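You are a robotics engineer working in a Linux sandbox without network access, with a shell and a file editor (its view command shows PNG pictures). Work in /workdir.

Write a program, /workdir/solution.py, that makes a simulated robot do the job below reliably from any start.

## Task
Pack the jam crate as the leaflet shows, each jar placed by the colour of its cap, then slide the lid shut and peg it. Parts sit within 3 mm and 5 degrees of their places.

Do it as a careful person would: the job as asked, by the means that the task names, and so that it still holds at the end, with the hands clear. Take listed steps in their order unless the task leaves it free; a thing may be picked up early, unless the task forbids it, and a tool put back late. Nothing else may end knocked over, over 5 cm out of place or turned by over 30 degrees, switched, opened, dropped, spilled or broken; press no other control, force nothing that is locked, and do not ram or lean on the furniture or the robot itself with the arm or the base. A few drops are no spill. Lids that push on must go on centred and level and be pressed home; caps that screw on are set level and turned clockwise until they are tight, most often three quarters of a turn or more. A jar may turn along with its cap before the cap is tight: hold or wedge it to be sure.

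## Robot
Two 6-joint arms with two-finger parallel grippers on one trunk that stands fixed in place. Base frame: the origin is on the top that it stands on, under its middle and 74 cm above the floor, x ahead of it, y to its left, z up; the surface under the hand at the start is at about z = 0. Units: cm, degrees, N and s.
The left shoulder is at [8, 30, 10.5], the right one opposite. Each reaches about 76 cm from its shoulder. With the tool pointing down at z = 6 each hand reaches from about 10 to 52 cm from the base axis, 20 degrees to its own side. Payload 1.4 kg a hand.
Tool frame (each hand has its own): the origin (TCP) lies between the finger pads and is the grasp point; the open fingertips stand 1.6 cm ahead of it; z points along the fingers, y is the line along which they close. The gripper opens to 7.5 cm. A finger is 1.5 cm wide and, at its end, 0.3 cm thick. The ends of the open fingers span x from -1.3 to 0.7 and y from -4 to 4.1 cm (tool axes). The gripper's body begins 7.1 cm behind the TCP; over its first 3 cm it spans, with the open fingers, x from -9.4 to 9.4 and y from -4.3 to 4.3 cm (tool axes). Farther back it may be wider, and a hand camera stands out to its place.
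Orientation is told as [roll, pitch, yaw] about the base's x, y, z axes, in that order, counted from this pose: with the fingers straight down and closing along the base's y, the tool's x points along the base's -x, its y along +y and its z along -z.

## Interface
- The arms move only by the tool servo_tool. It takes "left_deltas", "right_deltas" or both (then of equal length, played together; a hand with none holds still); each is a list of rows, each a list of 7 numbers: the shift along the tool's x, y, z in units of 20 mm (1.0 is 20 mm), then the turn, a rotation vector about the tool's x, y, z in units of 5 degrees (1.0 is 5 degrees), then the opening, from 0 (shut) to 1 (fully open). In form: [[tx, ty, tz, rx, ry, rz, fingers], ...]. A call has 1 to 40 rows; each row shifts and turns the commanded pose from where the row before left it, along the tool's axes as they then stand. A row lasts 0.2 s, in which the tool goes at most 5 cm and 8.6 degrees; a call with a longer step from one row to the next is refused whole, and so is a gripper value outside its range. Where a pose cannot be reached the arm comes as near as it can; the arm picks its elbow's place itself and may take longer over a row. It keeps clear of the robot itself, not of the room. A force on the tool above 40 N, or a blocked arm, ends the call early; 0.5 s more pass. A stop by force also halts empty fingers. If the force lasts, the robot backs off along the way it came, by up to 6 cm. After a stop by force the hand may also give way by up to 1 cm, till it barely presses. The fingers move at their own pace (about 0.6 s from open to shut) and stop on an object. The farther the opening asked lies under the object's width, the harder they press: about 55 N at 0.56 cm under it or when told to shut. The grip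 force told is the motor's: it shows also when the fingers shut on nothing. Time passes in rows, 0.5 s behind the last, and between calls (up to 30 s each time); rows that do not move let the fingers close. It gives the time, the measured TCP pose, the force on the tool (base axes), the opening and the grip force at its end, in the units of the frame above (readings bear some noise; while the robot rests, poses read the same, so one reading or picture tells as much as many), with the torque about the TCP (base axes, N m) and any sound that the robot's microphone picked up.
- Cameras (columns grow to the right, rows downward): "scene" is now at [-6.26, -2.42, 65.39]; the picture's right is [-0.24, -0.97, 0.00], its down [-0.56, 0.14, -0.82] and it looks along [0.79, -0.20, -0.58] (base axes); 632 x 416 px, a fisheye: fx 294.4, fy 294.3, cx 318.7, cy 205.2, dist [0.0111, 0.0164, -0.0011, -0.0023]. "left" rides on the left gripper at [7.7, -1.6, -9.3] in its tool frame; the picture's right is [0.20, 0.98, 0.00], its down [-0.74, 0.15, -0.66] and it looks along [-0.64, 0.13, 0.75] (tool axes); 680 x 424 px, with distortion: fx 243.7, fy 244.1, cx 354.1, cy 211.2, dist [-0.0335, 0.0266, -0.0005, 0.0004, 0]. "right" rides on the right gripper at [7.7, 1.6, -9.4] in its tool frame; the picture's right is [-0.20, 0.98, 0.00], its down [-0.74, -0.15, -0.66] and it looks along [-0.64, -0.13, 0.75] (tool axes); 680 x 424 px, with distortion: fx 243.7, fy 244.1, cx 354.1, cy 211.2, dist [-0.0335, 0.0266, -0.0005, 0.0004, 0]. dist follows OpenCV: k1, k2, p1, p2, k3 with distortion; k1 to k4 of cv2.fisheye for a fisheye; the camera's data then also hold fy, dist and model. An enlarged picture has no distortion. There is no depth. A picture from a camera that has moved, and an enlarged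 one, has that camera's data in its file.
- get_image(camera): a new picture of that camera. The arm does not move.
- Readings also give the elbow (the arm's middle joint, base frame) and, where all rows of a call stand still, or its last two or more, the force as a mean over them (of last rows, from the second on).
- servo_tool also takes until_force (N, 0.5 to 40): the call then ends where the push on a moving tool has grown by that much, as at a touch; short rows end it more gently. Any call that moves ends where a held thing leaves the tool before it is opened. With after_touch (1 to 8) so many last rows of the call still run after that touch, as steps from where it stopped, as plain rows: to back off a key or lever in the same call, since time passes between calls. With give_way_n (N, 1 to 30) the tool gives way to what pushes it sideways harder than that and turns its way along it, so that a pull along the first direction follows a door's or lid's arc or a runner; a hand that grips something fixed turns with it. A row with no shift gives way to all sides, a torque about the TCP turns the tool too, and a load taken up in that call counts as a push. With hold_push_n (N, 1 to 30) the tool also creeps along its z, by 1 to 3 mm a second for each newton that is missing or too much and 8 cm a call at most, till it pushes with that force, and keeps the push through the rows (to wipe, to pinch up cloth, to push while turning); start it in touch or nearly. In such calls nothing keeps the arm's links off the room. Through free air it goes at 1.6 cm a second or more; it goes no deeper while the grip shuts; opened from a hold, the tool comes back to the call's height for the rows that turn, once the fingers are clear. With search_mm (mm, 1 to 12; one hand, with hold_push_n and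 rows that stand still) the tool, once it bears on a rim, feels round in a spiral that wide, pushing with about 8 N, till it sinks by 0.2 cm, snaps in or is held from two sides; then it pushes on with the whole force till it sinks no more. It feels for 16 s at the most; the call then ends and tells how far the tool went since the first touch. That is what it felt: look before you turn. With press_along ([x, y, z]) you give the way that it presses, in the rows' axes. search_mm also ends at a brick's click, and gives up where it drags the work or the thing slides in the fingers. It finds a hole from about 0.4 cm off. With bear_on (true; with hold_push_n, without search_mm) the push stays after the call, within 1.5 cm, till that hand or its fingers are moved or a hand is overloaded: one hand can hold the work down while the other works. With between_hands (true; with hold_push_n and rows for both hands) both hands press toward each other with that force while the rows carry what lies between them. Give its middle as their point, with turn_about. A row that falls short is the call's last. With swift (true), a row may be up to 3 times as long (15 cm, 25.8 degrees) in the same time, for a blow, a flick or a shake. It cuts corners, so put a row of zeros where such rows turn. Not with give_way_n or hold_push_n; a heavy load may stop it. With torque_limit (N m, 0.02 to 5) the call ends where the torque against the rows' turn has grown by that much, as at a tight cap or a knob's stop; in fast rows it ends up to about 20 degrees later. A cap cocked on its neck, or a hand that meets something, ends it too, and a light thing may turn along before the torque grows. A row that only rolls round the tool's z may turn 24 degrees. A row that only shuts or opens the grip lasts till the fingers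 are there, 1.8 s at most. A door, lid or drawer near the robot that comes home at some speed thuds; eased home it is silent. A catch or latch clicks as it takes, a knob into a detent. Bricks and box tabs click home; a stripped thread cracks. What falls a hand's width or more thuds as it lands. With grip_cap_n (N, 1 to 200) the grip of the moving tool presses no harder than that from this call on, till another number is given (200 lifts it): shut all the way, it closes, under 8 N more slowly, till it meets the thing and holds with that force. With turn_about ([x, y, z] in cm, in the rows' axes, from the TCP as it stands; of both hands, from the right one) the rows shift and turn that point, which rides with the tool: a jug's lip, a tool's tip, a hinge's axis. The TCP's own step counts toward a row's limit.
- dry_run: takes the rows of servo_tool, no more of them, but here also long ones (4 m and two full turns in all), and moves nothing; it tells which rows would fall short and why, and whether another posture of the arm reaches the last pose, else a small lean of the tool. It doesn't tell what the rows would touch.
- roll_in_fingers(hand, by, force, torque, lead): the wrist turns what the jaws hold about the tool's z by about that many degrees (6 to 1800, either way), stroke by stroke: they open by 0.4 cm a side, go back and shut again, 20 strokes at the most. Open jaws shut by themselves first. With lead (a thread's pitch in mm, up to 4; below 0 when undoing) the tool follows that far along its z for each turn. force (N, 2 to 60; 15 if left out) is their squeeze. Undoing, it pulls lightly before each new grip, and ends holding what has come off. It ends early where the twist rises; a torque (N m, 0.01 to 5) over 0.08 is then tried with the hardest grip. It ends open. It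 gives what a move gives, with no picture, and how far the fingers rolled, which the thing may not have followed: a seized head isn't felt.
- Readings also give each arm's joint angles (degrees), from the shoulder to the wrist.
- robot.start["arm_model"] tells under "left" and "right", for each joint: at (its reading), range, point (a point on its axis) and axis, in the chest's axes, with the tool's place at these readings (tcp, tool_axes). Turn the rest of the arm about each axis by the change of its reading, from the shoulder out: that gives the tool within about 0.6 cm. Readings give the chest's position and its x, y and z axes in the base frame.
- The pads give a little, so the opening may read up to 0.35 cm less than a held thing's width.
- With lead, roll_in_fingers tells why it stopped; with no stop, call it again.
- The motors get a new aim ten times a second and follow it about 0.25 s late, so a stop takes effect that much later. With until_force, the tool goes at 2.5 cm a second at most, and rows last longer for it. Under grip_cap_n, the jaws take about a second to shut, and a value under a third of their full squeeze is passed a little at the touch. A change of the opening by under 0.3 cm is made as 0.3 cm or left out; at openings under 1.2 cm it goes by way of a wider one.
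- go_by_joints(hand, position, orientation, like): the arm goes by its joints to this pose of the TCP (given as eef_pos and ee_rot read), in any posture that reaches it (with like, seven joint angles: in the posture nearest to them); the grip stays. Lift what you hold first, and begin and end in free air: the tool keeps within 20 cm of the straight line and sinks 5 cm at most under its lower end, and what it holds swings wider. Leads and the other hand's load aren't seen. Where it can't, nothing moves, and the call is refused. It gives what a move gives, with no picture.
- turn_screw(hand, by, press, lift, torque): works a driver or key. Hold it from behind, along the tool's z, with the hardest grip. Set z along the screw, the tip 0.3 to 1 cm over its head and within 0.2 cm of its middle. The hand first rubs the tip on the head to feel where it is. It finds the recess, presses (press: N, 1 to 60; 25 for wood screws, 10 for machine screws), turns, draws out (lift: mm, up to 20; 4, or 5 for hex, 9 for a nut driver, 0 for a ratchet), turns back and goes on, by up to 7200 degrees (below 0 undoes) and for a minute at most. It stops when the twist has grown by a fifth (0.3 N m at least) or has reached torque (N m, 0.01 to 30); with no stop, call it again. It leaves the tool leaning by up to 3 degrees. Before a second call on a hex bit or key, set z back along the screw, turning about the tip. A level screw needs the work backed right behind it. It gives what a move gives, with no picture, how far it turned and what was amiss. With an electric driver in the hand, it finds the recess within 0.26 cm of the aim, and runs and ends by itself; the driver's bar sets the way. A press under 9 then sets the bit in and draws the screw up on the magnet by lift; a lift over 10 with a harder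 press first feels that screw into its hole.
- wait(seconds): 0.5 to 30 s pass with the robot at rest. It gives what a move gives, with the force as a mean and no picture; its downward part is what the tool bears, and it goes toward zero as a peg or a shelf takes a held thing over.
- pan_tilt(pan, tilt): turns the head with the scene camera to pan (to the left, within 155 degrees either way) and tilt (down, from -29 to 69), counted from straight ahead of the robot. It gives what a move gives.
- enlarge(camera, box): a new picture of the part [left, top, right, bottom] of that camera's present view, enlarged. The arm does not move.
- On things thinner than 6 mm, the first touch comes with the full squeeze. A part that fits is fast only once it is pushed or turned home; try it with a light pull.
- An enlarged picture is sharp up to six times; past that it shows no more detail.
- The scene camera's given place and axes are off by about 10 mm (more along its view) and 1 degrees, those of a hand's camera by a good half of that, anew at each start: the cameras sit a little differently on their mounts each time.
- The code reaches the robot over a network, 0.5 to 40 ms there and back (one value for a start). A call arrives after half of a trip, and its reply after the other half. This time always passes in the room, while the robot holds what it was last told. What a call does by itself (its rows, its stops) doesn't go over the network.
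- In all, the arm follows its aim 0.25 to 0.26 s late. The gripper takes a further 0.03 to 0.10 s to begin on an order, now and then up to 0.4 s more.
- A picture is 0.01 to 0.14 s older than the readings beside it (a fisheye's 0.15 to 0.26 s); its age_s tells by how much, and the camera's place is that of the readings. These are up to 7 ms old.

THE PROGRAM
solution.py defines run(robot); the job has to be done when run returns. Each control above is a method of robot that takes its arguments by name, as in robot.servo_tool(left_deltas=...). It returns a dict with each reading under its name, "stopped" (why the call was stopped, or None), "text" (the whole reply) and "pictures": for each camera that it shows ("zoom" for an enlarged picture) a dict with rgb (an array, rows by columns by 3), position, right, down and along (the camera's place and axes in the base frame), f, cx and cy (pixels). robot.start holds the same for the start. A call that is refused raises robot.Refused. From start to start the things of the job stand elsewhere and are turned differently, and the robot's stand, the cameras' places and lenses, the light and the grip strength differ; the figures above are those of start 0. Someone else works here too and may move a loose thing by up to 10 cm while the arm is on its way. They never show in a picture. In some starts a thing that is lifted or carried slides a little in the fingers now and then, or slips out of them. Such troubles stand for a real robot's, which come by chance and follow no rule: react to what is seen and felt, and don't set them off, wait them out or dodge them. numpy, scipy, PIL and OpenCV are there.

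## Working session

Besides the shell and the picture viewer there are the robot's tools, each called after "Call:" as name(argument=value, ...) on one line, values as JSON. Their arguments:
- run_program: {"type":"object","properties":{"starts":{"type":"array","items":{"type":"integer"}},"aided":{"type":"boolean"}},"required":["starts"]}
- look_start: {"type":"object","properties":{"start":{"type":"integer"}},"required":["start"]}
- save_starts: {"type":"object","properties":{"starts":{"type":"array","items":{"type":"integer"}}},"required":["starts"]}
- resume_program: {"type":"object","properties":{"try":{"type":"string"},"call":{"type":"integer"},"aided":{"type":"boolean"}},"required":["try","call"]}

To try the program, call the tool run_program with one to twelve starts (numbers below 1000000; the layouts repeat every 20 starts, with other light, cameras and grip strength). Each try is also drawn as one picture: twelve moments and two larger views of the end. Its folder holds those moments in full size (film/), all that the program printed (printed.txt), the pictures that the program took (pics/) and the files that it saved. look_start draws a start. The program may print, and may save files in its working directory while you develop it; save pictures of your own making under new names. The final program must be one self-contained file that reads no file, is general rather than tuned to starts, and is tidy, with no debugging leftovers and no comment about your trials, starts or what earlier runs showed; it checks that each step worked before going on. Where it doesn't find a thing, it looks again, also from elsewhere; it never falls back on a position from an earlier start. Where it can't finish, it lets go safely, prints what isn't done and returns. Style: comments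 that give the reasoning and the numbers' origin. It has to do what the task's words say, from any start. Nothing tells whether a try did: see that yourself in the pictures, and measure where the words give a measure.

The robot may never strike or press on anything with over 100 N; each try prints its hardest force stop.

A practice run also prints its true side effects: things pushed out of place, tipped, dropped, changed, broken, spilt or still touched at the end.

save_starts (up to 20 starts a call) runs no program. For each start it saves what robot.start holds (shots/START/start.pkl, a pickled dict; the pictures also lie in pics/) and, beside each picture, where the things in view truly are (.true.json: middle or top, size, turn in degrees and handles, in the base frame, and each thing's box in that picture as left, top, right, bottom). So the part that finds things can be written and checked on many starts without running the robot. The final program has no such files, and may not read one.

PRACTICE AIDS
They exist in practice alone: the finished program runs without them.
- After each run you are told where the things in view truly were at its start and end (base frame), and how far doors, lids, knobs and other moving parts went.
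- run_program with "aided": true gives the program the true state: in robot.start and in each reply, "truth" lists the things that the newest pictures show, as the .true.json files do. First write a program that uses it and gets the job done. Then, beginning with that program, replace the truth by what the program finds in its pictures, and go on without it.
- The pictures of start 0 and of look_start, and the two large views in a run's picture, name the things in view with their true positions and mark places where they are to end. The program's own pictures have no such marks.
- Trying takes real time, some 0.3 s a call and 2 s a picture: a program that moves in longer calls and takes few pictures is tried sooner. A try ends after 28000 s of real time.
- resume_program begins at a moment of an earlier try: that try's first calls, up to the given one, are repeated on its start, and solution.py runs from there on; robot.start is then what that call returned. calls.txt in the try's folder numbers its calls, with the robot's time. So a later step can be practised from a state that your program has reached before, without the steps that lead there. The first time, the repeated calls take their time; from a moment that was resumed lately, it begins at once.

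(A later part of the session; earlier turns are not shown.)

```bash
cd /workdir && cat src/e_belief.py src/f_arm.py
```

```text
# ---------------------------------------------------------------- what the robot believes


class Belief:
    """One Kalman filter over all small errors: those of the cameras, of the arms and of the things' poses.

    The readings are some degrees off, so every picture also serves to calibrate the arm that took it.
    """

    def __init__(self):
        self.x, self.spread = np.zeros(0), np.zeros((0, 0))

    def add(self, sigmas):
        part = len(self.x) + np.arange(len(sigmas))
        self.x, self.spread = np.pad(self.x, (0, len(part))), np.pad(self.spread, (0, len(part)))
        self.fade(part, 0.0, sigmas)
        return part

    def fade(self, part, keep, sigmas):
        """Forget all but the share keep of what is known about these unknowns."""
        self.x[part] *= keep
        self.spread[part] *= keep
        self.spread[:, part] *= keep
        self.loosen(part, np.sqrt(1 - keep**2) * np.asarray(sigmas, float))

    def loosen(self, part, sigmas):
        self.spread[part, part] += np.square(sigmas)

    def slopes(self, function, parts):
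        here = function(self.x)
        slopes = np.zeros((len(here), len(self.x)))
        for i in np.unique(parts):
            x = self.x.copy()
            x[i] += 0.01
            slopes[:, i] = (function(x) - here) / 0.01
        return slopes

    def learn(self, slopes, stiffness, pull):
        """Take in a measurement in information form, which may leave some directions unmeasured."""
        link = self.spread @ slopes.T
        gain = link @ np.linalg.inv(np.eye(len(pull)) + stiffness @ slopes @ link)
        self.x = self.x + gain @ pull
        self.spread = self.spread - gain @ stiffness @ link.T
        self.spread = (self.spread + self.spread.T) / 2

    def assume(self, function, parts, sigmas):
        """Take in that function(x) is zero within sigmas."""
        stiffness = np.diag(1 / np.square(sigmas))
        self.learn(self.slopes(function, parts), stiffness, -stiffness @ function(self.x))


class Frame:
    """A pose that is known up to a small error and rides on a parent (None: on the table)."""

    def __init__(self, belief, parent=None, rest=None, sigmas=(0,) * 6):
        self.belief, self.parent, self.rest = belief, parent, rest
        self.own = belief.add(sigmas)

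    @property
    def parts(self):
        return self.own if self.parent is None else np.r_[self.own, self.parent.parts]

    @property
    def known(self):
        return self.rest is not None and getattr(self.parent, "known", True)

    def pose(self, x=None):
        x = self.belief.x if x is None else x
        T = self.rest @ nudge(x[self.own])
        return T if self.parent is None else self.parent.pose(x) @ T

    def seen_from(self, other, x=None):
        return self.pose(x) if other is None else inverse(other.pose(x)) @ self.pose(x)

    def linked(self, other):
        """The pose as seen from the other frame, and how it changes with the unknowns."""
        T = self.seen_from(other)
        back = inverse(T)
        parts = self.parts if other is None else np.r_[self.parts, other.parts]
        return T, self.belief.slopes(lambda x: six_of(back @ self.seen_from(other, x)), parts)

    def put(self, parent, T, sigmas):
        self.parent, self.rest = parent, T
        self.belief.fade(self.own, 0.0, sigmas)

    def loosen(self, sigmas):
        self.belief.loosen(self.own, sigmas)

    def respin(self, angle):
        """Turn the frame of a symmetrical thing about its z."""
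        spin = flat(0, 0, 0, angle)
        self.rebase(self.parent, self.seen_from(self.parent) @ spin,
                    np.kron(np.eye(2), spin[:3, :3].T) @ self.linked(self.parent)[1])

    def hang_on(self, parent):
        """Ride on another parent from now on, with all that is known so far."""
        self.rebase(parent, *self.linked(parent))

    def rebase(self, parent, rest, slopes):
        change = np.eye(len(self.belief.x))
        change[self.own] = slopes
        self.belief.spread = change @ self.belief.spread @ change.T
        self.belief.x[self.own] = 0
        self.parent, self.rest = parent, rest

    def assume(self, other, miss, sigmas):
        """Take in that miss(pose as seen from other) is zero within sigmas."""
        parts = self.parts if other is None else np.r_[self.parts, other.parts]
        self.belief.assume(lambda x: np.array(miss(self.seen_from(other, x)), float), parts, sigmas)


class Thing(Frame):
    """A frame with a shape; roughness tells how many times less exact than usual that shape is."""

    def __init__(self, belief, name, shape, roughness=1.0):
        super().__init__(belief)
        self.name, self.shape, self.roughness = name, shape, roughness


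# Bevels and shading shift the edges that a picture shows by about 0.3 mm, however sharp it is.
FIT_FLOOR = np.diag(np.square([0.03, 0.03, 0.03, 0.12, 0.12, 0.12]))


class Fit:
    """A thing's pose in one picture; accept() hands it to the belief.

    leeway (six sigmas) lets the thing have moved; with near it is sought within a few px only.
    share tells how much of its outline was found, oddness how far that was from what was believed.
    """

    def __init__(self, thing, camera, picture, screens, leeway=(0,) * 6, near=False):
        self.thing, self.leeway = thing, leeway
        T, self.slopes = thing.linked(camera)
        floor = FIT_FLOOR * thing.roughness**2
        self.prior = self.slopes @ thing.belief.spread @ self.slopes.T + np.diag(np.square(leeway)) + floor
        # An outline that shows half a pixel too wide makes a small thing seem nearer.
        eye = inverse(T)[:3, 3] - thing.shape.corners.mean(0)
        blur = np.r_[eye, 0, 0, 0] * (0.03 + 0.5 * length(eye) / picture.focus[0]) / np.ptp(thing.shape.corners, axis=0).max()
        self.floor = floor + np.outer(blur, blur)
        sight = Sight(picture, thing.shape, lambda x: T @ nudge(x), lambda x: screens)
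        if near:
            self.shift, self.spread, ((self.share, self.count),) = refine([sight], np.zeros(6), self.prior)
        else:
            self.shift, self.spread, (self.share, self.count) = search(sight, self.prior)
        self.oddness = float(self.shift @ np.linalg.solve(self.prior, self.shift))
        self.pose, self.merit = T @ nudge(self.shift), self.share - 0.004 * self.oddness

    def accept(self):
        self.thing.loosen(self.leeway)
        sharp = np.linalg.inv(self.spread)
        stiffness = sharp - np.linalg.inv(self.prior)
        blunt = np.linalg.inv(np.eye(6) + stiffness @ self.floor)
        self.thing.belief.learn(self.slopes, blunt @ stiffness, blunt @ sharp @ self.shift)


# ---------------------------------------------------------------- moving an arm

FULL_GAP = 7.5


class Trouble(Exception):
    """A step did not work as planned."""


class Arm:
    """One arm. Its poses are true ones, as far as the belief knows the errors of its readings."""

    # The unexplained rest of the arm's error; it is a new one after some 8 cm of travel.
    SLACK = [0.08] * 3 + [0.15] * 3
    # Sigmas of the arm's foot, of its hand, of the joints' zeros and of their bending; they add up to some degrees.
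    ERRORS = [0.6] * 3 + [0.5] * 3 + [0.25] * 3 + [0.2] * 3 + [1.7] * 6 + [0.6] * 6 + SLACK

    def __init__(self, robot, belief, side):
        self.robot, self.belief, self.side = robot, belief, side
        self.chain = Chain(robot.start, side)
        self.parts = belief.add(self.ERRORS)
        self.base, self.tip, self.offsets, self.sag, self.slack = self.parts.reshape(5, 6)
        # Each joint comes to rest at its aim + bias - friction * direction + give * lever of the load.
        # All three are learnt on the way; the load is counted in jars and the lever in units of 10 cm.
        self.lag = np.array([[0, 0.24, 0], [0.1, 0.55, 0.16], [0, 0.52, 0.13], [0.1, 0.38, 1.2], [0, 0.42, 1.1], [0, 0.33, 0]])
        self.lag_spread = np.array([np.diag([0.25, 0.12, 0.3 * give]) ** 2 for give in self.lag[:, 2]])
        self.angles, self.opening, self.held, self.load = None, 1.0, None, 0.0
        self.read(robot.start)
        self.aim, self.aim_known = self.reading, False
        self.mount = inverse(self.reading) @ Picture(robot.start["pictures"][side]).told
        self.camera = Frame(belief, self, self.mount, [0.35, 0.4, 0.75, 0.2, 0.2, 0.3])
        self.fingers = Thing(belief, "fingers", None)
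        self.fingers.put(self, np.eye(4), (0,) * 6)

    def read(self, reply):
        side = self.side
        turned = Rotation.from_euler("xyz", reply[side + "_ee_rot"], degrees=True).as_matrix()
        self.gap = reply[side + "_finger_gap"]
        self.force = np.array(reply[side + "_force"], float)
        reading = pose(reply[side + "_eef_pos"], turned @ DOWN)
        guess = np.array(reply[side + "_joint angles"], float)[self.chain.real]
        if self.angles is not None:
            way = six_of(inverse(self.reading) @ reading)
            self.belief.fade(self.slack, np.exp(-length(way[:3]) / 8 - length(way[3:]) / 30), self.SLACK)
        angles = self.chain.solve(reading, guess)
        self.reading, self.angles = reading, guess if angles is None else angles

    def pose_at(self, angles, x):
        """The true pose at these readings: the joints are off by constants and bend under the hand's weight."""
        bent = self.chain.forward(angles + x[self.offsets] + x[self.sag] * self.chain.levers(angles, (-3, 0, -14)))[0]
        return nudge(x[self.base]) @ bent @ nudge(x[self.tip] + x[self.slack])

    def pose(self, x=None):
        return self.pose_at(self.angles, self.belief.x if x is None else x)

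    def angles_for(self, T, guess=None):
        """The readings at which the tool truly has pose T, or None."""
        angles = self.chain.solve(T, self.chain.seed(T) if guess is None else guess)
        for _ in range(3):
            if angles is None:
                return None
            wanted = self.chain.forward(angles)[0] @ inverse(self.pose_at(angles, self.belief.x)) @ T
            angles = self.chain.solve(wanted, angles)
        return angles

    def room(self, *poses):
        """The least room on the way through these poses, in degrees to a joint limit; below 0 if out of reach.

        The hand and its camera also have to stay clear of the head's pole and of the arm's own foot.
        """
        angles, least = None, 90.0
        for T in poses:
            angles = self.angles_for(T, angles)
            if angles is None or self.chain.room(angles) < 0:
                return -90.0
            told = self.chain.forward(angles)[0]
            *camera, height = carry(told, (8.5, 0, -9.3))
            gap = min(length(camera) - 5, length(camera - self.chain.foot) - 8 + max(0, height - 20),
                      length(told[:2, 3] - self.chain.foot) - 13)
            least = min(least, self.chain.room(angles), 10 * gap)
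        return least

    def eased(self, T, pivot=None, radius=0.0):
        """Pose T, tipped outward about pivot as far as the wrist needs it high up, and raised
        so that nothing within radius of the pivot dips."""
        pivot = T[:3, 3] if pivot is None else pivot
        bearing = np.radians(self.chain.bearing(T[:3, 3]))
        for tilt in range(0, 36, 2):
            tipped = turn(tilt * np.array([np.sin(bearing), -np.cos(bearing), 0]))
            W = pose(pivot + [0, 0, radius * np.sin(np.radians(tilt))], tipped) @ pose(-pivot) @ T
            if self.room(W) > 2.5:
                return W
        raise Trouble(f"the {self.side} arm does not reach {T[:3, 3].round(1)}")

    def limbs(self):
        """The arm from its shoulder to its hand's camera, in the tool's frame."""
        T, _, points = self.chain.forward(self.angles)
        return limb_shape([*carry(inverse(T), points[1:5]), np.array([-4.4, 0, -13]), np.array([6, 0, -13])], 4.6)

    def look(self):
        return Picture(self.robot.get_image(camera=self.side)["pictures"][self.side])

    def play(self, aims, **options):
        """Send the aims as rows. A call that ends early leaves the true aim unknown."""
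        for first in range(0, len(aims), 40):
            rows = []
            for T in aims[first:first + 40]:
                step = six_of(inverse(self.aim) @ T)
                rows.append([*map(float, step[:3] / 2), *map(float, step[3:] / 5), self.opening])
                self.aim = T
            reply = self.robot.servo_tool(**{self.side + "_deltas": rows}, **options)
            self.read(reply)
            if reply["stopped"] or "out of reach" in reply["text"]:
                self.aim, self.aim_known = self.reading, False
                raise Trouble(f"the {self.side} arm stopped: {reply['stopped'] or 'out of reach'}")

    def pin_aim(self):
        """In free air: set the aim outright, since rows only add to it."""
        if not self.aim_known:
            turned = Rotation.from_matrix(self.reading[:3, :3] @ DOWN).as_euler("xyz", degrees=True)
            self.aim, self.aim_known = self.reading, True
            self.read(self.robot.go_by_joints(hand=self.side, position=self.reading[:3, 3].tolist(),
                                              orientation=turned.tolist()))

    def follow(self, path, learn=False, load=None):
        """Pass through rows of joint angles, each joint aimed ahead by its friction and its give.

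        A new load is taken up or handed over within the first three rows.
        """
        aims, ways, last = [], np.zeros(6), self.angles
        old, self.load = self.load, self.load if load is None else load
        for row, angles in enumerate(path):
            # A joint that has under 0.12 degrees to go is better left sticking where it is.
            moves = np.abs(angles - last) > 0.12
            ways, last = np.where(moves, np.sign(angles - last), ways), np.where(moves, angles, last)
            borne = self.load + (old - self.load) * max(0, 1 - (row + 1) / min(3, len(path)))
            causes = np.c_[np.ones(6), -ways, borne * self.chain.levers(angles, (0, 0, 3.5))]
            aimed = np.clip(angles - (self.lag * causes).sum(1), *(self.chain.limits + [0.3, -0.3]).T)
            aims += between(aims[-1] if aims else self.aim, self.chain.forward(aimed)[0], 4.8, 8.3)
        travel = np.abs(path[-1] - self.angles)
        self.play(aims)
        if learn and self.aim_known:
            self.learn_lag(self.angles - aimed, causes, travel)

    def learn_lag(self, lags, causes, travel):
        """A Kalman filter for each joint; its landings scatter by 0.17 degrees."""
        for j, slope in enumerate(causes):
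            self.lag_spread[j, 0, 0] += 0.03**2 + (0.004 * min(travel.max(), 30)) ** 2
            miss = lags[j] - slope @ self.lag[j]
            if travel[j] > 0.8 and abs(miss) < 1.5:
                gain = self.lag_spread[j] @ slope / (slope @ self.lag_spread[j] @ slope + 0.17**2)
                self.lag[j] += gain * miss
                self.lag_spread[j] -= np.outer(gain, slope @ self.lag_spread[j])

    def path_to(self, poses, angles=None):
        path, angles = [], self.angles if angles is None else angles
        for T in poses:
            angles = self.angles_for(T, angles)
            if angles is None or self.chain.room(angles) < -1.0:
                raise Trouble(f"the {self.side} arm does not reach {T[:3, 3].round(1)}")
            path.append(angles)
        return path

    def go(self, *poses, pace=1.5, learn=True, load=None):
        """Move along straight lines, pace cm a row."""
        stops = [self.pose(), *poses]
        way = [T for a, b in zip(stops, stops[1:]) for T in between(a, b, pace, 3 * pace)]
        self.follow(self.path_to(way), learn, load)

    def settle(self, T, tolerance, radius=3.0):
        """Try for a pose till it is met within tolerance; the joints stick and jump by about 1 mm."""
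        for _ in range(4):
            miss = six_of(inverse(self.pose()) @ T)
            if length(np.r_[miss[:3], radius * np.radians(miss[3:]) / 2]) < tolerance:
                return
            self.go(T)

    def swing(self, T, pace=3.0):
        """Move far in free air. Going by the joints stays within their limits, which a straight line may not."""
        self.pin_aim()
        goal = self.angles_for(T)
        if goal is None or self.chain.room(goal) < -1.0:
            raise Trouble(f"the {self.side} arm does not reach {T[:3, 3].round(1)}")
        poses = [self.chain.forward(self.angles + share * (goal - self.angles))[0] for share in np.linspace(0, 1, 6)]
        count = 1 + sum(len(between(a, b, pace / 5, pace / 2.2)) for a, b in zip(poses, poses[1:])) * 3 // 10
        shares = (1 - np.cos(np.linspace(0, np.pi, count + 1)[1:])) / 2
        self.follow([self.angles + share * (goal - self.angles) for share in shares], learn=True)

    def set_gap(self, gap, **options):
        self.opening = float(np.clip(gap / FULL_GAP, 0, 1))
        self.play([self.aim], **options)


def between(A, B, stride, swing):
    """Poses on the straight way from A to B, at most stride cm and swing degrees apart."""
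    shift, spin = B[:3, 3] - A[:3, 3], turn_of(inverse(A) @ B)
    count = max(1, int(np.ceil(max(length(shift) / stride, length(spin) / swing))))
    return [pose(A[:3, 3] + shift * k / count, A[:3, :3] @ turn(spin * k / count)) for k in range(1, count + 1)]
```

```bash
cd /workdir && cat src/c_kin.py src/d_shapes.py debug.py t2.py
```

```text
# ---------------------------------------------------------------- arm geometry

DOWN = np.diag([-1.0, 1.0, -1.0])  # the tool's axes when it points straight down


def tool_pose(position, heading=0.0, lean=0.0):
    """The tool pointing down, turned by heading, its fingers swung forward (away from its camera) by lean."""
    return pose(position, turn((0, 0, heading)) @ turn((0, -lean, 0)) @ DOWN)


class Chain:
    """One arm's joints, from robot.start["arm_model"]."""

    def __init__(self, start, side):
        model = start["arm_model"][side]
        self.real = [i for i, axis in enumerate(model["axis"]) if length(axis) > 0.5]
        chest = pose(start["chest position"], np.array(start["chest axes"], float).T)
        self.rest = np.array(model["at"], float)[self.real]
        self.limits = np.array(model["range"], float)[self.real]
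        self.points = carry(chest, np.array(model["point"])[self.real])
        axes = np.array(model["axis"], float)[self.real] @ chest[:3, :3].T
        self.axes = axes / np.linalg.norm(axes, axis=1, keepdims=True)
        self.tool = chest @ pose(model["tcp"], Rotation.from_matrix(np.array(model["tool_axes"]).T).as_matrix())
        self.foot = self.points[0, :2]

    def forward(self, angles):
        """The tool's pose, and each joint's axis and a point on it."""
        T, axes, points = np.eye(4), [], []
        for axis, point, change in zip(self.axes, self.points, angles - self.rest):
            axes.append(T[:3, :3] @ axis)
            points.append(carry(T, point))
            rotation = turn(axis * change)
            T = T @ pose(point - rotation @ point, rotation)
        return T @ self.tool, np.array(axes), np.array(points)

    def levers(self, angles, point):
        """Each joint's lever, in units of 10 cm, for a weight at this point of the tool."""
        T, axes, points = self.forward(angles)
        reach = carry(T, point) - points
        return (axes[:, 1] * reach[:, 0] - axes[:, 0] * reach[:, 1]) / 10

    def solve(self, T, guess=None):
        """Joint angles for a pose, or None. A turn of one degree counts like 0.3 cm."""
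        angles = (self.rest if guess is None else guess).copy()
        for _ in range(80):
            now, axes, points = self.forward(angles)
            miss = np.r_[T[:3, 3] - now[:3, 3], 0.3 * turn_of(T @ inverse(now))]
            if length(miss) < 1e-3:
                return angles
            slopes = np.vstack([np.radians(np.cross(axes, now[:3, 3] - points).T), 0.3 * axes.T])
            step = np.linalg.solve(slopes.T @ slopes + 1e-5 * np.eye(6), slopes.T @ miss)
            angles += step * min(1, 20 / np.abs(step).max())
        return None

    def seed(self, T):
        """A first guess at the joint angles for a pose with the tool about down."""
        bearing = self.bearing(T[:3, 3])
        heading = np.degrees(np.arctan2(T[1, 1], T[0, 1])) - 90
        mirror = np.sign(self.axes[0, 2])
        return np.array([mirror * bearing, *self.rest[1:5], mirror * wrap(bearing - heading)])

    def room(self, angles):
        """Degrees left to the nearest joint limit."""
        return float(np.minimum(angles - self.limits[:, 0], self.limits[:, 1] - angles).min())

    def bearing(self, point):
        """The direction from the arm's foot to a point."""
        return float(np.degrees(np.arctan2(point[1] - self.foot[1], point[0] - self.foot[0])))


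# ---------------------------------------------------------------- the things' shapes
# The sizes are measured on the parts. Each thing's origin is the middle of its foot.


def block(x0, x1, y0, y1, z0, z1):
    return [(x, y, z) for x in (x0, x1) for y in (y0, y1) for z in (z0, z1)]


def sides(corners):
    return list(zip(corners, corners[1:] + corners[:1]))


def rectangle(x0, x1, y0, y1, z):
    return [(x0, y0, z), (x1, y0, z), (x1, y1, z), (x0, y1, z)]


def block_edges(x0, x1, y0, y1, z0, z1):
    foot, top = rectangle(x0, x1, y0, y1, z0), rectangle(x0, x1, y0, y1, z1)
    return sides(foot) + sides(top) + list(zip(foot, top))


def ring(radius, z, x=0.0, count=32):
    return [(x + radius * np.cos(a), radius * np.sin(a), z) for a in np.linspace(0, 2 * np.pi, count + 1)]


def drum(radius, foot, top):
    return ring(radius, foot, count=12) + ring(radius, top, count=12)


# The crate's +x end is the open one: its wall stops at the sill, under the lips that form the lid's groove.
CRATE_X, CRATE_Y, RIM = 10.5, 7.05, 8.97
INNER_X, INNER_Y, FLOOR = 9.1, 6.06, 0.6
SILL, LIP = 7.83, 8.45
GUIDE_TOP = 5.0
PEG_X = 9.8
CELL_X, CELL_Y, NOTCH_X = 6.1, 3.05, 3.05
DIVIDER_TALL, DIVIDER_THICK = 5.2, 0.3
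LID_X, LID_Y, LID_THICK, LID_HOLE_X = 9.75, 6.4, 0.5, 9.05
HANDLE = (0.33, 5.27, -0.76, 0.76, LID_THICK, 2.25)
JAR_RADIUS, JAR_TALL, CAP_RADIUS, CAP_FOOT = 2.7, 6.8, 2.5, 5.6
PEG_TALL, PEG_RADIUS, HEAD_RADIUS, HEAD_FOOT = 3.7, 0.4, 0.8, 2.1
TRAY_FLOOR = 0.4


def crate_shape():
    X, Y, x, y = CRATE_X, CRATE_Y, INNER_X, INNER_Y
    lines = sides(rectangle(-X, X, -Y, Y, 0)) + sides(rectangle(-x, x, -y, y, FLOOR)) + [ring(0.45, SILL, PEG_X)]
    lines += [((-X, -Y, RIM), (-X, Y, RIM)), ((-x, -y, RIM), (-x, y, RIM)),
              ((X, -y, SILL), (X, y, SILL)), ((x, -y, SILL), (x, y, SILL))]
    for s in (1, -1):
        lines += [((-X, s * Y, RIM), (X, s * Y, RIM)), ((-x, s * y, RIM), (X, s * y, RIM)),
                  ((X, s * y, RIM), (X, s * Y, RIM)), ((-x, s * y, LIP), (X, s * y, LIP)),
                  ((-x, s * y, SILL), (x, s * y, SILL))]
        lines += [((end * X, s * Y, 0), (end * X, s * Y, RIM)) for end in (1, -1)]
        lines += [((end * x, s * y, FLOOR), (end * x, s * y, SILL)) for end in (1, -1)]
    return Shape(lines, [block(-X, X, -Y, Y, 0, FLOOR), block(-X, X, y, Y, 0, RIM), block(-X, X, -Y, -y, 0, RIM),
                         block(-X, -x, -Y, Y, 0, RIM), block(x, X, -Y, Y, 0, SILL)])


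def divider_shape(half, cuts, cut_foot, cut_top):
    """A plate in the x-z plane with cuts 0.4 wide, whose mouths flare to 1.0."""
    t, tall, lines = DIVIDER_THICK / 2, DIVIDER_TALL, []
    for y in (t, -t):
        for z in (0, tall):
            open_here = cuts if z in (cut_foot, cut_top) else ()
            stops = [0.35 - half] + [x + s for x in open_here for s in (-0.5, 0.5)] + [half - 0.35]
            lines += [((a, y, z), (b, y, z)) for a, b in zip(stops[::2], stops[1::2])]
        lines += [((x, y, 0.35), (x, y, tall - 0.35)) for x in (half, -half)]
        lines += [((x + s, y, cut_foot + 0.3), (x + s, y, cut_top - 0.3)) for x in cuts for s in (0.16, -0.16)]
    return Shape(lines, [block(-half, half, -t, t, 0, tall)])


def lid_shape():
    """The nose, at -x, is narrowed by 0.4 a side over 0.8."""
    def edge(z):
        return [(LID_X, LID_Y, z), (0.8 - LID_X, LID_Y, z), (-LID_X, LID_Y - 0.4, z),
                (-LID_X, 0.4 - LID_Y, z), (0.8 - LID_X, -LID_Y, z), (LID_X, -LID_Y, z)]
    return Shape(sides(edge(0)) + sides(edge(LID_THICK)) + block_edges(*HANDLE) + [ring(0.45, LID_THICK, LID_HOLE_X)],
                 [edge(0) + edge(LID_THICK), block(*HANDLE)])


def jar_shape():
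    """Its edges are rounded, and they show about 0.3 mm wider than they are."""
    glass, cap, top = JAR_RADIUS + 0.03, CAP_RADIUS + 0.02, JAR_TALL - 0.16
    return Shape([ring(cap, top), ring(2.1, JAR_TALL), ring(cap, CAP_FOOT + 0.04), ring(glass, 0.35)],
                 [drum(glass, 0.05, 4.8), drum(cap, 4.8, top)], [(glass, 0.35, 4.6), (cap, CAP_FOOT, top)])


def peg_shape():
    drums = [(PEG_RADIUS, 0.3, HEAD_FOOT), (HEAD_RADIUS, HEAD_FOOT, PEG_TALL - 0.3)]
    return Shape([ring(HEAD_RADIUS, PEG_TALL - 0.3), ring(0.5, PEG_TALL), ring(HEAD_RADIUS, HEAD_FOOT),
                  ring(PEG_RADIUS, 0.1)], [drum(*drums[0]), drum(*drums[1]) + ring(0.5, PEG_TALL, count=12)], drums)


def finger_shape(gap):
    """Both fingers in the tool's frame: wedges, straight on the camera's side and flaring on the far one."""
    lines, solids = [], [block(-9.4, 2.0, -7, 7, -14, -7.1)]
    for s in (1, -1):
        far = [(x, s * (gap / 2 + 0.045 * (1.6 - z)), z)
               for x, z in ((-0.36, 1.6), (-1.49, 0.6), (-2.55, -0.6), (-3.77, -2.1), (-4.95, -3.5))]
        near = [(0.7 + 0.008 * (1.6 - z), s * (gap / 2 + thick), z)
                for thick, z in ((0.276, 1.6), (0.457, 0.6), (0.648, -0.6), (0.896, -1.5), (1.312, -2.5), (1.8, -3.7))]
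        tip = (0.7, s * gap / 2, 1.6)
        lines += list(zip(far, far[1:])) + list(zip(near, near[1:])) + [(tip, far[0]), (tip, near[0])]
        root = [(x, s * (gap / 2 + y), -7.1) for x in (0.8, -8.5) for y in (0.2, 3.2)]
        for part in (near[:4] + far[:4], near[3:] + far[3:] + root):
            solids.append(part + [(x, s * gap / 2, z) for x, _, z in part if x > 0] +
                          [(x, y + 0.25 * s, z) for x, y, z in part if x < 0])
    return Shape(lines, solids)


def limb_shape(joints, radius):
    """An arm, roughly, as far as it hides things: a bar from each of these points to the next."""
    cube = np.array(block(*[-radius, radius] * 3)) * 0.7
    ball = np.vstack([cube, np.eye(3) * radius, -np.eye(3) * radius])
    return Shape([], [np.vstack([a + ball, b + ball]) for a, b in zip(joints, joints[1:])])


def tray_shape(x, y, tall):
    """The straight parts of a tray's rim; its corners are rounded over 2 cm."""
    lines = []
    z = tall - 0.1
    for inset in (0, 0.4):
        lines += [((2 - x, s * (y - inset), z), (x - 2, s * (y - inset), z)) for s in (1, -1)]
        lines += [((s * (x - inset), 2 - y, z), (s * (x - inset), y - 2, z)) for s in (1, -1)]
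    return Shape(lines, [block(-x, x, -y, y, 0, TRAY_FLOOR), block(-x, x, y - 0.4, y, 0, tall - 0.1),
                         block(-x, x, -y, 0.4 - y, 0, tall - 0.1), block(x - 0.4, x, -y, y, 0, tall - 0.1),
                         block(-x, 0.4 - x, -y, y, 0, tall - 0.1)])


def joined(pieces):
    """One shape from (shape, pose) pairs."""
    return Shape([carry(T, line) for shape, T in pieces for line in shape.lines],
                 [carry(T, solid) for shape, T in pieces for solid in shape.solids])


# ---- development aids
import pickle, time as _time, os as _os
np.set_printoptions(precision=2, suppress=True, linewidth=200)
LOGF = open('log.txt', 'w')
def log(*a): print(*a, file=LOGF, flush=True)
class Spy:
    last_truth = None
    def __init__(s, robot): s._r, s.n, s.start, s.Refused, s.truth, s.replies, s.t = robot, 0, robot.start, robot.Refused, {}, [], 0
    def __getattr__(s, name):
        def call(**kw):
            r = getattr(s._r, name)(**kw); s.n += 1; s.t = r.get('time', s.t)
            if r.get('stopped'): log(s.n, 'STOPPED', r['stopped'])
            extra = [l for l in r['text'].split('\n') if any(w in l for w in ('sound', 'heard', 'thud', 'click', 'out of reach', 'microphone'))]
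            if extra: log(s.n, 'TEXT', extra)
            if 'pictures' in r and r['pictures']: s.last_truth = r.get('truth')
            s.replies.append((name, {k: v for k, v in r.items() if k != 'pictures'}))
            return r
        return call
NAMES = {'crate': 'jam crate', 'red jar': 'strawberry', 'yellow jar': 'quince', 'purple jar': 'plum', 'green jar': 'gooseberry', 'orange jar': 'apricot', 'blue jar': 'blueberry', 'lid': 'sliding lid', 'peg': 'lid peg', 'long divider': 'long div', 'first short divider': 'short div', 'second short divider': 'short div'}
def true_of(thing):
    tr = getattr(SPY, 'last_truth', None)
    if isinstance(tr, dict): tr = tr.get('things')
    c = [t for t in (tr or []) if NAMES.get(thing.name, '?') in t['name'] and 'leaflet' not in t['name']]
    mid = carry(thing.pose(), (thing.shape.corners.min(0) + thing.shape.corners.max(0)) / 2)
    return min(c, key=lambda t: length(np.array(t['centre']) - mid), default=None), mid
_Fit_init, _Fit_accept = Fit.__init__, Fit.accept
DRAWN = {}
def _init(self, thing, camera, picture, screens, leeway=(0,) * 6, **kw):
    t = _time.time(); _Fit_init(self, thing, camera, picture, screens, leeway, **kw)
    log(f'{SPY.n:4d} fit {thing.name:16s} share {self.share:.2f} n {self.count:3d} odd {self.oddness:5.1f} shift', self.shift, 'LOOSE' if np.any(leeway) else '', f'{_time.time() - t:.1f}s')
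    self._pic, self._screens = picture, screens
def _accept(self):
    _Fit_accept(self); p = self._pic
    if np.any(self.leeway): log(SPY.n, 'MOVED', self.thing.name, self.shift)
    if not hasattr(p, 'drawn'): p.drawn = cv2.resize(p.rgb[:, :, ::-1].copy(), None, fx=1.5, fy=1.5, interpolation=cv2.INTER_CUBIC); p.number = SPY.n
    P, _, _ = self.thing.shape.samples(p, self.pose, 4, self._screens)
    for u in (p.pixels(carry(self.pose, P)) + .5) * 1.5 - .5: cv2.circle(p.drawn, (int(round(u[0])), int(round(u[1]))), 1, (255, 255, 0), -1)
    cv2.imwrite(f'ov_{p.number:03d}.jpg', p.drawn)
    t, mid = true_of(self.thing)
    if t is not None and JOB:
        c, _ = true_of(JOB[0].crate); rel = ''
        if c is not None and self.thing is not JOB[0].crate and JOB[0].crate.rest is not None:
            mine = carry(inverse(JOB[0].crate.pose()), mid); C = flat(*c['centre'][:2], 0, c['yaw'])
            rel = f"in crate {mine} true {carry(inverse(C), t['centre'])} yaw {t.get('yaw')} tilt {t.get('tilt')}"
        log('         ok: world err', mid - t['centre'], f"yaw err {wrap(yaw_of(self.thing.pose()) - (t.get('yaw') or 0), 180):.1f}", rel)
Fit.__init__, Fit.accept = _init, _accept
JOB = []
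def probe(j, tag, *parts, box=None):
    if box is None: j.head.look(j.crate.pose()[:2, 3], 13)
    else: j.head.look(carry(j.crate.pose(), box[0])[:2], box[1])
    c, _ = true_of(j.crate); C = flat(*c['centre'][:2], 0, c['yaw']); out = []
    for p in parts:
        t, mid = true_of(p)
        if t: out.append(f"| {p.name[:3]} {(carry(inverse(C), t['centre']) - p.place[:3, 3])[:2]}" + (f" yaw {wrap(t['yaw'] - c['yaw'] - 90, 180)}" if 'short' in p.name else ''))
    log(SPY.n, 'PROBE', tag, 'crate', c['centre'][:2], c['yaw'], *out)
def frames_of(j):
    d = {t.name: t for t in j.things}; d.update(mount=j.head.mount, zoom=j.head.camera)
    for a in (j.left, j.right): d.update({a.side: a, a.side + 'cam': a.camera, a.side + 'fing': a.fingers})
    return d
def checkpoint(j):
    d = frames_of(j); names = {id(f): n for n, f in d.items()}; st = dict(x=j.belief.x, spread=j.belief.spread, wide=j.head.wide.__dict__, n=SPY.n, frames={})
    for n, f in d.items():
        if isinstance(f, Arm): st['frames'][n] = dict({k: v for k, v in f.__dict__.items() if k in 'load lag lag_spread angles opening aim aim_known reading gap force'.split()}, held=f.held and f.held.name)
        else: st['frames'][n] = dict(own=f.own, parent=names.get(id(f.parent)), rest=f.rest, fitted=getattr(f, 'fitted', None))
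    pickle.dump(st, open(f'ck_{SPY.n:03d}.pkl', 'wb'))
def restore(robot, folder, n):
    robot.start = pickle.load(open(f'{folder}/start.pkl', 'rb')); pickle.dump(robot.start, open('start.pkl', 'wb'))
    j = Job(robot); st = pickle.load(open(f'{folder}/ck_{n:03d}.pkl', 'rb')); d = frames_of(j); robot.n = n
    j.belief.x, j.belief.spread = st['x'], st['spread']; j.head.wide = Picture.__new__(Picture); j.head.wide.__dict__.update(st['wide'])
    for k, v in st['frames'].items():
        d[k].__dict__.update({a: d.get(b) if a in ('parent', 'held') else b for a, b in v.items()})
    return j
def _trace(cls, name):
    f = getattr(cls, name)
    def g(self, *a, **k):
        log(f'{SPY.n:4d} t={SPY.t:.0f} >', name, *[getattr(x, 'name', getattr(x, 'side', x if np.isscalar(x) else '')) for x in a])
        if name.startswith(('pick', 'insert_', 'recover')): checkpoint(self)
        r = f(self, *a, **k)
        if name in ('sink', 'seat', 'line_up'): log('       ', name, r, 'offset', self.offset(a[0]), f'height {self.height(a[0]):.2f}')
        if name == 'let_go' and 'jar' in a[0].name and SPY.last_truth: probe(self, 'jars', *[p for p in self.jars if p.fitted], *self.shorts)
        return r
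    setattr(cls, name, g)
for _n in 'survey bring_crate view_crate pick bring line_up insert_divider insert_jar insert_lid insert_peg start_lid recover sink seat let_go'.split():
    if hasattr(Job, _n): _trace(Job, _n)
_go = Arm.go
def _g(self, *poses, **k):
    _go(self, *poses, **k); T = self.pose(); W = poses[-1]
    log(f'{SPY.n:4d} go {self.side}', W[:3, 3], 'miss', T[:3, 3] - W[:3, 3], turn_of(T @ inverse(W)), 'F', self.force, 'gap', self.gap)
Arm.go = _g
LAGS = []; _ll = Arm.learn_lag
def _l(self, lags, causes, travel):
    LAGS.append((self.side, self.held and self.held.name, lags, causes, travel, self.chain.levers(self.angles, (0, 0, 3.5)))); _ll(self, lags, causes, travel)
Arm.learn_lag = _l
_Job_init = Job.__init__
def _ji(self, robot): _Job_init(self, robot); JOB.append(self)
Job.__init__ = _ji
_print = print
def print(*a, **k):
    if 'file' not in k: _print(SPY.n, *a); log(SPY.n, 'PRINT', *a)
    else: _print(*a, **k)
_cs = Job.cap_share
def _c(self, jar, *a): r = _cs(self, jar, *a); log(SPY.n, 'cap', jar.name, round(r, 2)); return r
Job.cap_share = _c
_run = run
def run(robot):
    global SPY
    SPY = Spy(robot); t = _time.time(); pickle.dump(robot.start, open('start.pkl', 'wb'))
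    try: _run(SPY)
    finally:
        log('real time', round(_time.time() - t)); pickle.dump(SPY.replies, open('replies.pkl', 'wb')); pickle.dump(LAGS, open('lags.pkl', 'wb'))
# survey on the recorded survey pictures of each try, with the present code
import sys,glob,os
from replay import *
G={}; os.makedirs('/tmp/t2',exist_ok=True); src=open('solution.py').read(); os.chdir('/tmp/t2'); exec(src,G)
for d in sorted(sum([glob.glob(f'/workdir/runs/{r}*') for r in sys.argv[1:]],[])):
    r=Replay(d); G['SPY']=S=G['Spy'](r); G['JOB'].clear(); j=G['Job'](S); caps=[]
    G['Job'].cap_share=lambda s,*a: caps.append(G['_cs'](s,*a)) or caps[-1]
    try: j.survey()
    except G['Trouble'] as e: print(e); continue
    print(d[-8:],np.array([G['true_of'](p)[1][:2]-G['true_of'](p)[0]['centre'][:2] for p in j.jars]).std(0).round(2),np.array(caps).reshape(6,3).round(1).tolist())
```

```bash
cd /workdir && cat replay.py ovs.py ev.sh lg.sh rs.sh ed.py mock.py; ls runs | tail -30; nproc
```

```text
"""Replay a recorded try with the very same program; dumps accepted fits. usage: replay.py SOLUTION RUNDIR"""
import sys,pickle,glob,os,numpy as np
from dev import loadpic
class Refused(Exception): pass
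class Replay:
    Refused=Refused
    def __init__(s,d,at=0):
        s.start=pickle.load(open(d+'/start.pkl','rb')); s.R=pickle.load(open(d+'/replies.pkl','rb')); s.n=at
        P=[p for p in sorted(glob.glob(d+'/pics/*.png')) if '/000_' not in p]; s.P=dict(zip([i for i,(n,_) in enumerate(s.R) if n in('get_image','enlarge')],P))
    def __getattr__(s,name):
        def call(**kw):
            if s.n>=len(s.R): raise EOFError
            n,r=s.R[s.n]; assert n==name,(s.n,n,name); r=dict(r)
            if s.n in s.P: s.path=s.P[s.n]; r['pictures']={s.path.split('_')[-1][:-4]:loadpic(s.path)}
            s.n+=1; return r
        return call
if __name__=='__main__':
    d=os.path.abspath(sys.argv[2]); src=open(sys.argv[1]).read(); src=src[:src.index('# ---- development aids')]
    G={}; exec(src,G); r=Replay(d); out=[]; F=G['Fit']; i0,a0=F.__init__,F.accept
    def ini(s,thing,camera,picture,screens,*a,**k): i0(s,thing,camera,picture,screens,*a,**k); s.scr=screens; picture.path=getattr(picture,'path',r.__dict__.get('path'))  ; s.path=picture.path
    def acc(s): a0(s); out.append((s.thing.name,r.n,s.path,s.pose,s.share,s.count,[(sh.solids,T,m) for sh,T,m in s.scr]))
    F.__init__,F.accept=ini,acc
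    try: G['run'](r)
    except (EOFError,AssertionError) as e: print('ended',r.n,len(r.R),repr(e))
    pickle.dump(out,open(d+'/fits.pkl','wb')); print(d,len(out),r.n)
import cv2,numpy as np,sys,glob
d=glob.glob('/workdir/runs/'+sys.argv[1])[0]; H=int(sys.argv[2]); cols=int(sys.argv[3])
ims=[cv2.imread(f'{d}/ov_{int(n):03d}.jpg') for n in sys.argv[4:]]
ims=[cv2.resize(i,None,fx=H/i.shape[0],fy=H/i.shape[0],interpolation=cv2.INTER_AREA) for i in ims if i is not None]
rows=[np.hstack(ims[k:k+cols]) for k in range(0,len(ims),cols)]; W=max(r.shape[1] for r in rows)
cv2.imwrite('/workdir/m.png',np.vstack([np.pad(r,((0,0),(0,W-r.shape[1]),(0,0))) for r in rows]))
#!/bin/bash
# ev.sh RUN : notable events of each try
for d in /workdir/runs/$1*; do echo "== $(basename $d)"; grep -h 'PRINT\|MOVED\|STOPPED\|TEXT\|sink False\|real time' $d/log.txt | sed -e 's/  */ /g' -e 's/\[ /[/g' -e 's/ \]/]/g' | cut -c1-220 | head -${2:-14}; grep -h PROBE $d/log.txt | tail -1 | sed -e 's/  */ /g' -e 's/\[ /[/g' -e 's/ \]/]/g' -e 's/.*PROBE jars crate//'; done
#!/bin/bash
# lg.sh RUN from to : compact log
awk -v a=$2 -v b=$3 '{n=$1+0; if($1 ~ /^[0-9]+$/) cur=n; if(cur>=a && cur<=b) print}' runs/$1*/log.txt | sed -e 's/  */ /g' -e 's/\[ /[/g' -e 's/ \]/]/g' -e 's/ [0-9.]*s$//' -e 's/ ok: world err.*yaw err [-0-9.]*/   ok/' | grep -v '^   ok *$' | cut -c1-170
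#!/bin/bash
# rs.sh RUNDIR N 'python statements using j' : build a resuming solution.py
cd /workdir
printf '\n\ndef run(robot):\n    j = restore(robot, "/workdir/runs/%s", %s)\n    %s\n' "$1" "$2" "$3" > e5.py
cat src/*.py e5.py debug.py > solution.py
def sub(f,old,new):
    f='/workdir/'+f; s=open(f).read(); assert s.count(old)==1,(f,s.count(old),old); open(f,'w').write(s.replace(old,new))
def cut(f,start,end,new):
    """replace from start up to (not including) end"""
    f='/workdir/'+f; s=open(f).read(); i=s.index(start); j=len(s) if end is None else s.index(end,i+1); open(f,'w').write(s[:i]+new+s[j:])
"""Kinematic smoke test: perfect arms, fits that confirm the belief. usage: mock.py layouts.."""
import sys,pickle,json,os,traceback,time
import numpy as np
src=open('/workdir/solution.py').read()
os.makedirs('/tmp/mock',exist_ok=True); os.chdir('/tmp/mock')
G={}; exec(compile(src,'/workdir/solution.py','exec'),G); globals().update({k:v for k,v in G.items() if not k.startswith('__')})
def fake_search(sight,spread,**k):
    n=len(sight.samples(np.zeros(6))[0])
    return np.zeros(6),np.linalg.inv(np.linalg.inv(spread)+np.eye(6)*100),(1.0,n)
G['search']=fake_search
def fake_refine(sights,x,spread,*a,**k):
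    x,c,s=fake_search(sights[0],spread); return x,c,(s,)
G['refine']=fake_refine
JAM=dict(red='strawberry',yellow='quince',purple='plum',green='gooseberry',orange='apricot',blue='blueberry')
G['coloured']=lambda picture,colour: colour
G['Job'].cap_share=lambda *a: 1.0
def fake_sweep(picture,camera,shape,poses,area,count,paint=None):
    ext=np.ptp(shape.corners,axis=0)
    if paint: return [flat(*t['centre'][:2],.4) for t in TR if JAM[paint[0]] in t['name']]
    t=min([t for t in TR if t.get('size') and 'divider' not in t['name']],key=lambda t:abs(np.array(t['size'][:2])-ext[:2]).sum())
    return [flat(*t['centre'][:2],0,t['yaw'])]
G['sweep']=fake_sweep
class Refused(Exception): pass
class Robot:
    Refused=Refused
    def __init__(s,n):
        s.start=pickle.load(open(f'/workdir/shots/{n}/start.pkl','rb')); s.ch={k:Chain(s.start,k) for k in ('left','right')}
        s.q={k:c.rest.copy() for k,c in s.ch.items()}; s.T={k:c.tool for k,c in s.ch.items()}; s.gap=dict(left=7.5,right=7.5); s.t=0; s.calls=0; s.pics=0
        s.scene=json.load(open('/workdir/runs/009_start16/pics/008_scene.json')); s.scene['rgb']=np.zeros((416,632,3),np.uint8)
        s.zoom=json.load(open('/workdir/runs/009_start16/pics/009_zoom.json')); s.zoom['rgb']=np.zeros((632,632,3),np.uint8); s.low=99
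    def reply(s):
        r=dict(stopped=None,text='',time=s.t); s.calls+=1
        for k in s.T:
            r[k+'_eef_pos']=s.T[k][:3,3].tolist(); r[k+'_ee_rot']=Rotation.from_matrix(s.T[k][:3,:3]@DOWN).as_euler('xyz',degrees=True).tolist()
            q=np.zeros(7); q[s.ch[k].real]=s.q[k]; r[k+'_joint angles']=q.tolist(); r[k+'_force']=[0,0,0]; r[k+'_finger_gap']=s.gap[k]; r[k+'_finger_force']=0
        return r
    def to(s,k,T):
        q=s.ch[k].solve(T,s.q[k]); assert q is not None and s.ch[k].room(q)>-.01,('reach',k,T[:3,3],q)
        s.q[k],s.T[k]=q,T
    def servo_tool(s,**kw):
        for k in s.T:
            rows=kw.get(k+'_deltas',[]); assert len(rows)<=40
            for r in rows:
                r=np.array(r); assert length(r[:3])*2<=5.001 and length(r[3:6])*5<=8.6,r
                s.to(k,s.T[k]@nudge(np.r_[r[:3]*2,r[3:6]*5])); s.t+=.2
                w=0
                if G['JOB']:
                    J=G['JOB'][-1]; a=getattr(J,k); tcp=a.pose_at(s.q[k],J.belief.x)[:3,3]
                    if tcp[2]<8.5 and abs(carry(inverse(J.crate.pose()),tcp)[:2]-0).max()>6 and not J.long.fitted and length(tcp[:2]-J.crate.pose()[:2,3])<11: w=1.0
                    for p in J.kit+J.jars:
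                        if p.rest is not None and (length((p.pose()@p.grip)[:3,3]-tcp)<(2.5 if 'jar' in p.name else 1.2) or p is a.held): w=p.width
                s.gap[k]=max(r[6]*7.5,w if s.gap[k]>=w-1e-6 else 0)
        s.t+=.5; return s.reply()
    def go_by_joints(s,hand,position,orientation,**k):
        s.to(hand,pose(position,Rotation.from_euler('xyz',orientation,degrees=True).as_matrix()@DOWN)); return s.reply()
    def pan_tilt(s,**k): return s.reply()
    def wait(s,seconds): s.t+=seconds; return s.reply()
    def get_image(s,camera): s.pics+=1; return dict(text='',pictures={camera:s.scene if camera=='scene' else s.start['pictures'][camera]})
    def enlarge(s,camera,box): s.pics+=1; return dict(text='',pictures={'zoom':s.zoom if camera=='scene' else s.start['pictures'][camera]})
G['Fit'].accept=G['_Fit_accept']
_ai=Arm.__init__
def ai(self,*a): _ai(self,*a); self.lag[:]=0; self.lag_spread*=1e-6
Arm.__init__=ai
for n in map(int,sys.argv[1:]):
    TR=[]
    for f in ('scene','left','right'): TR+=[t for t in json.load(open(f'/workdir/shots/{n}/pics/000_{f}.true.json'))['things'] if not any(t['centre']==u['centre'] for u in TR)]
    G['JOB'].clear(); r=Robot(n); t=time.time()
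    try: G['run'](r)
    except Exception: G['_print'](''.join(traceback.format_exc().splitlines(True)[-7:]))
    G['_print']('layout',n,'robot time',round(r.t),'calls',r.calls,'pics',r.pics,'cpu',round(time.time()-t))
002_start0
003_start0
004_start3
005_start19
005_start3
006_start0
007_start3
008_start3
009_start16
009_start18
009_start4
010_start16
011_start18
012_start16
013_start16
014_start3
015_start3
016_start3
017_start1
017_start2
017_start5
017_start7
018_start0
018_start10
018_start4
018_start6
018_start8
018_start9
2
```

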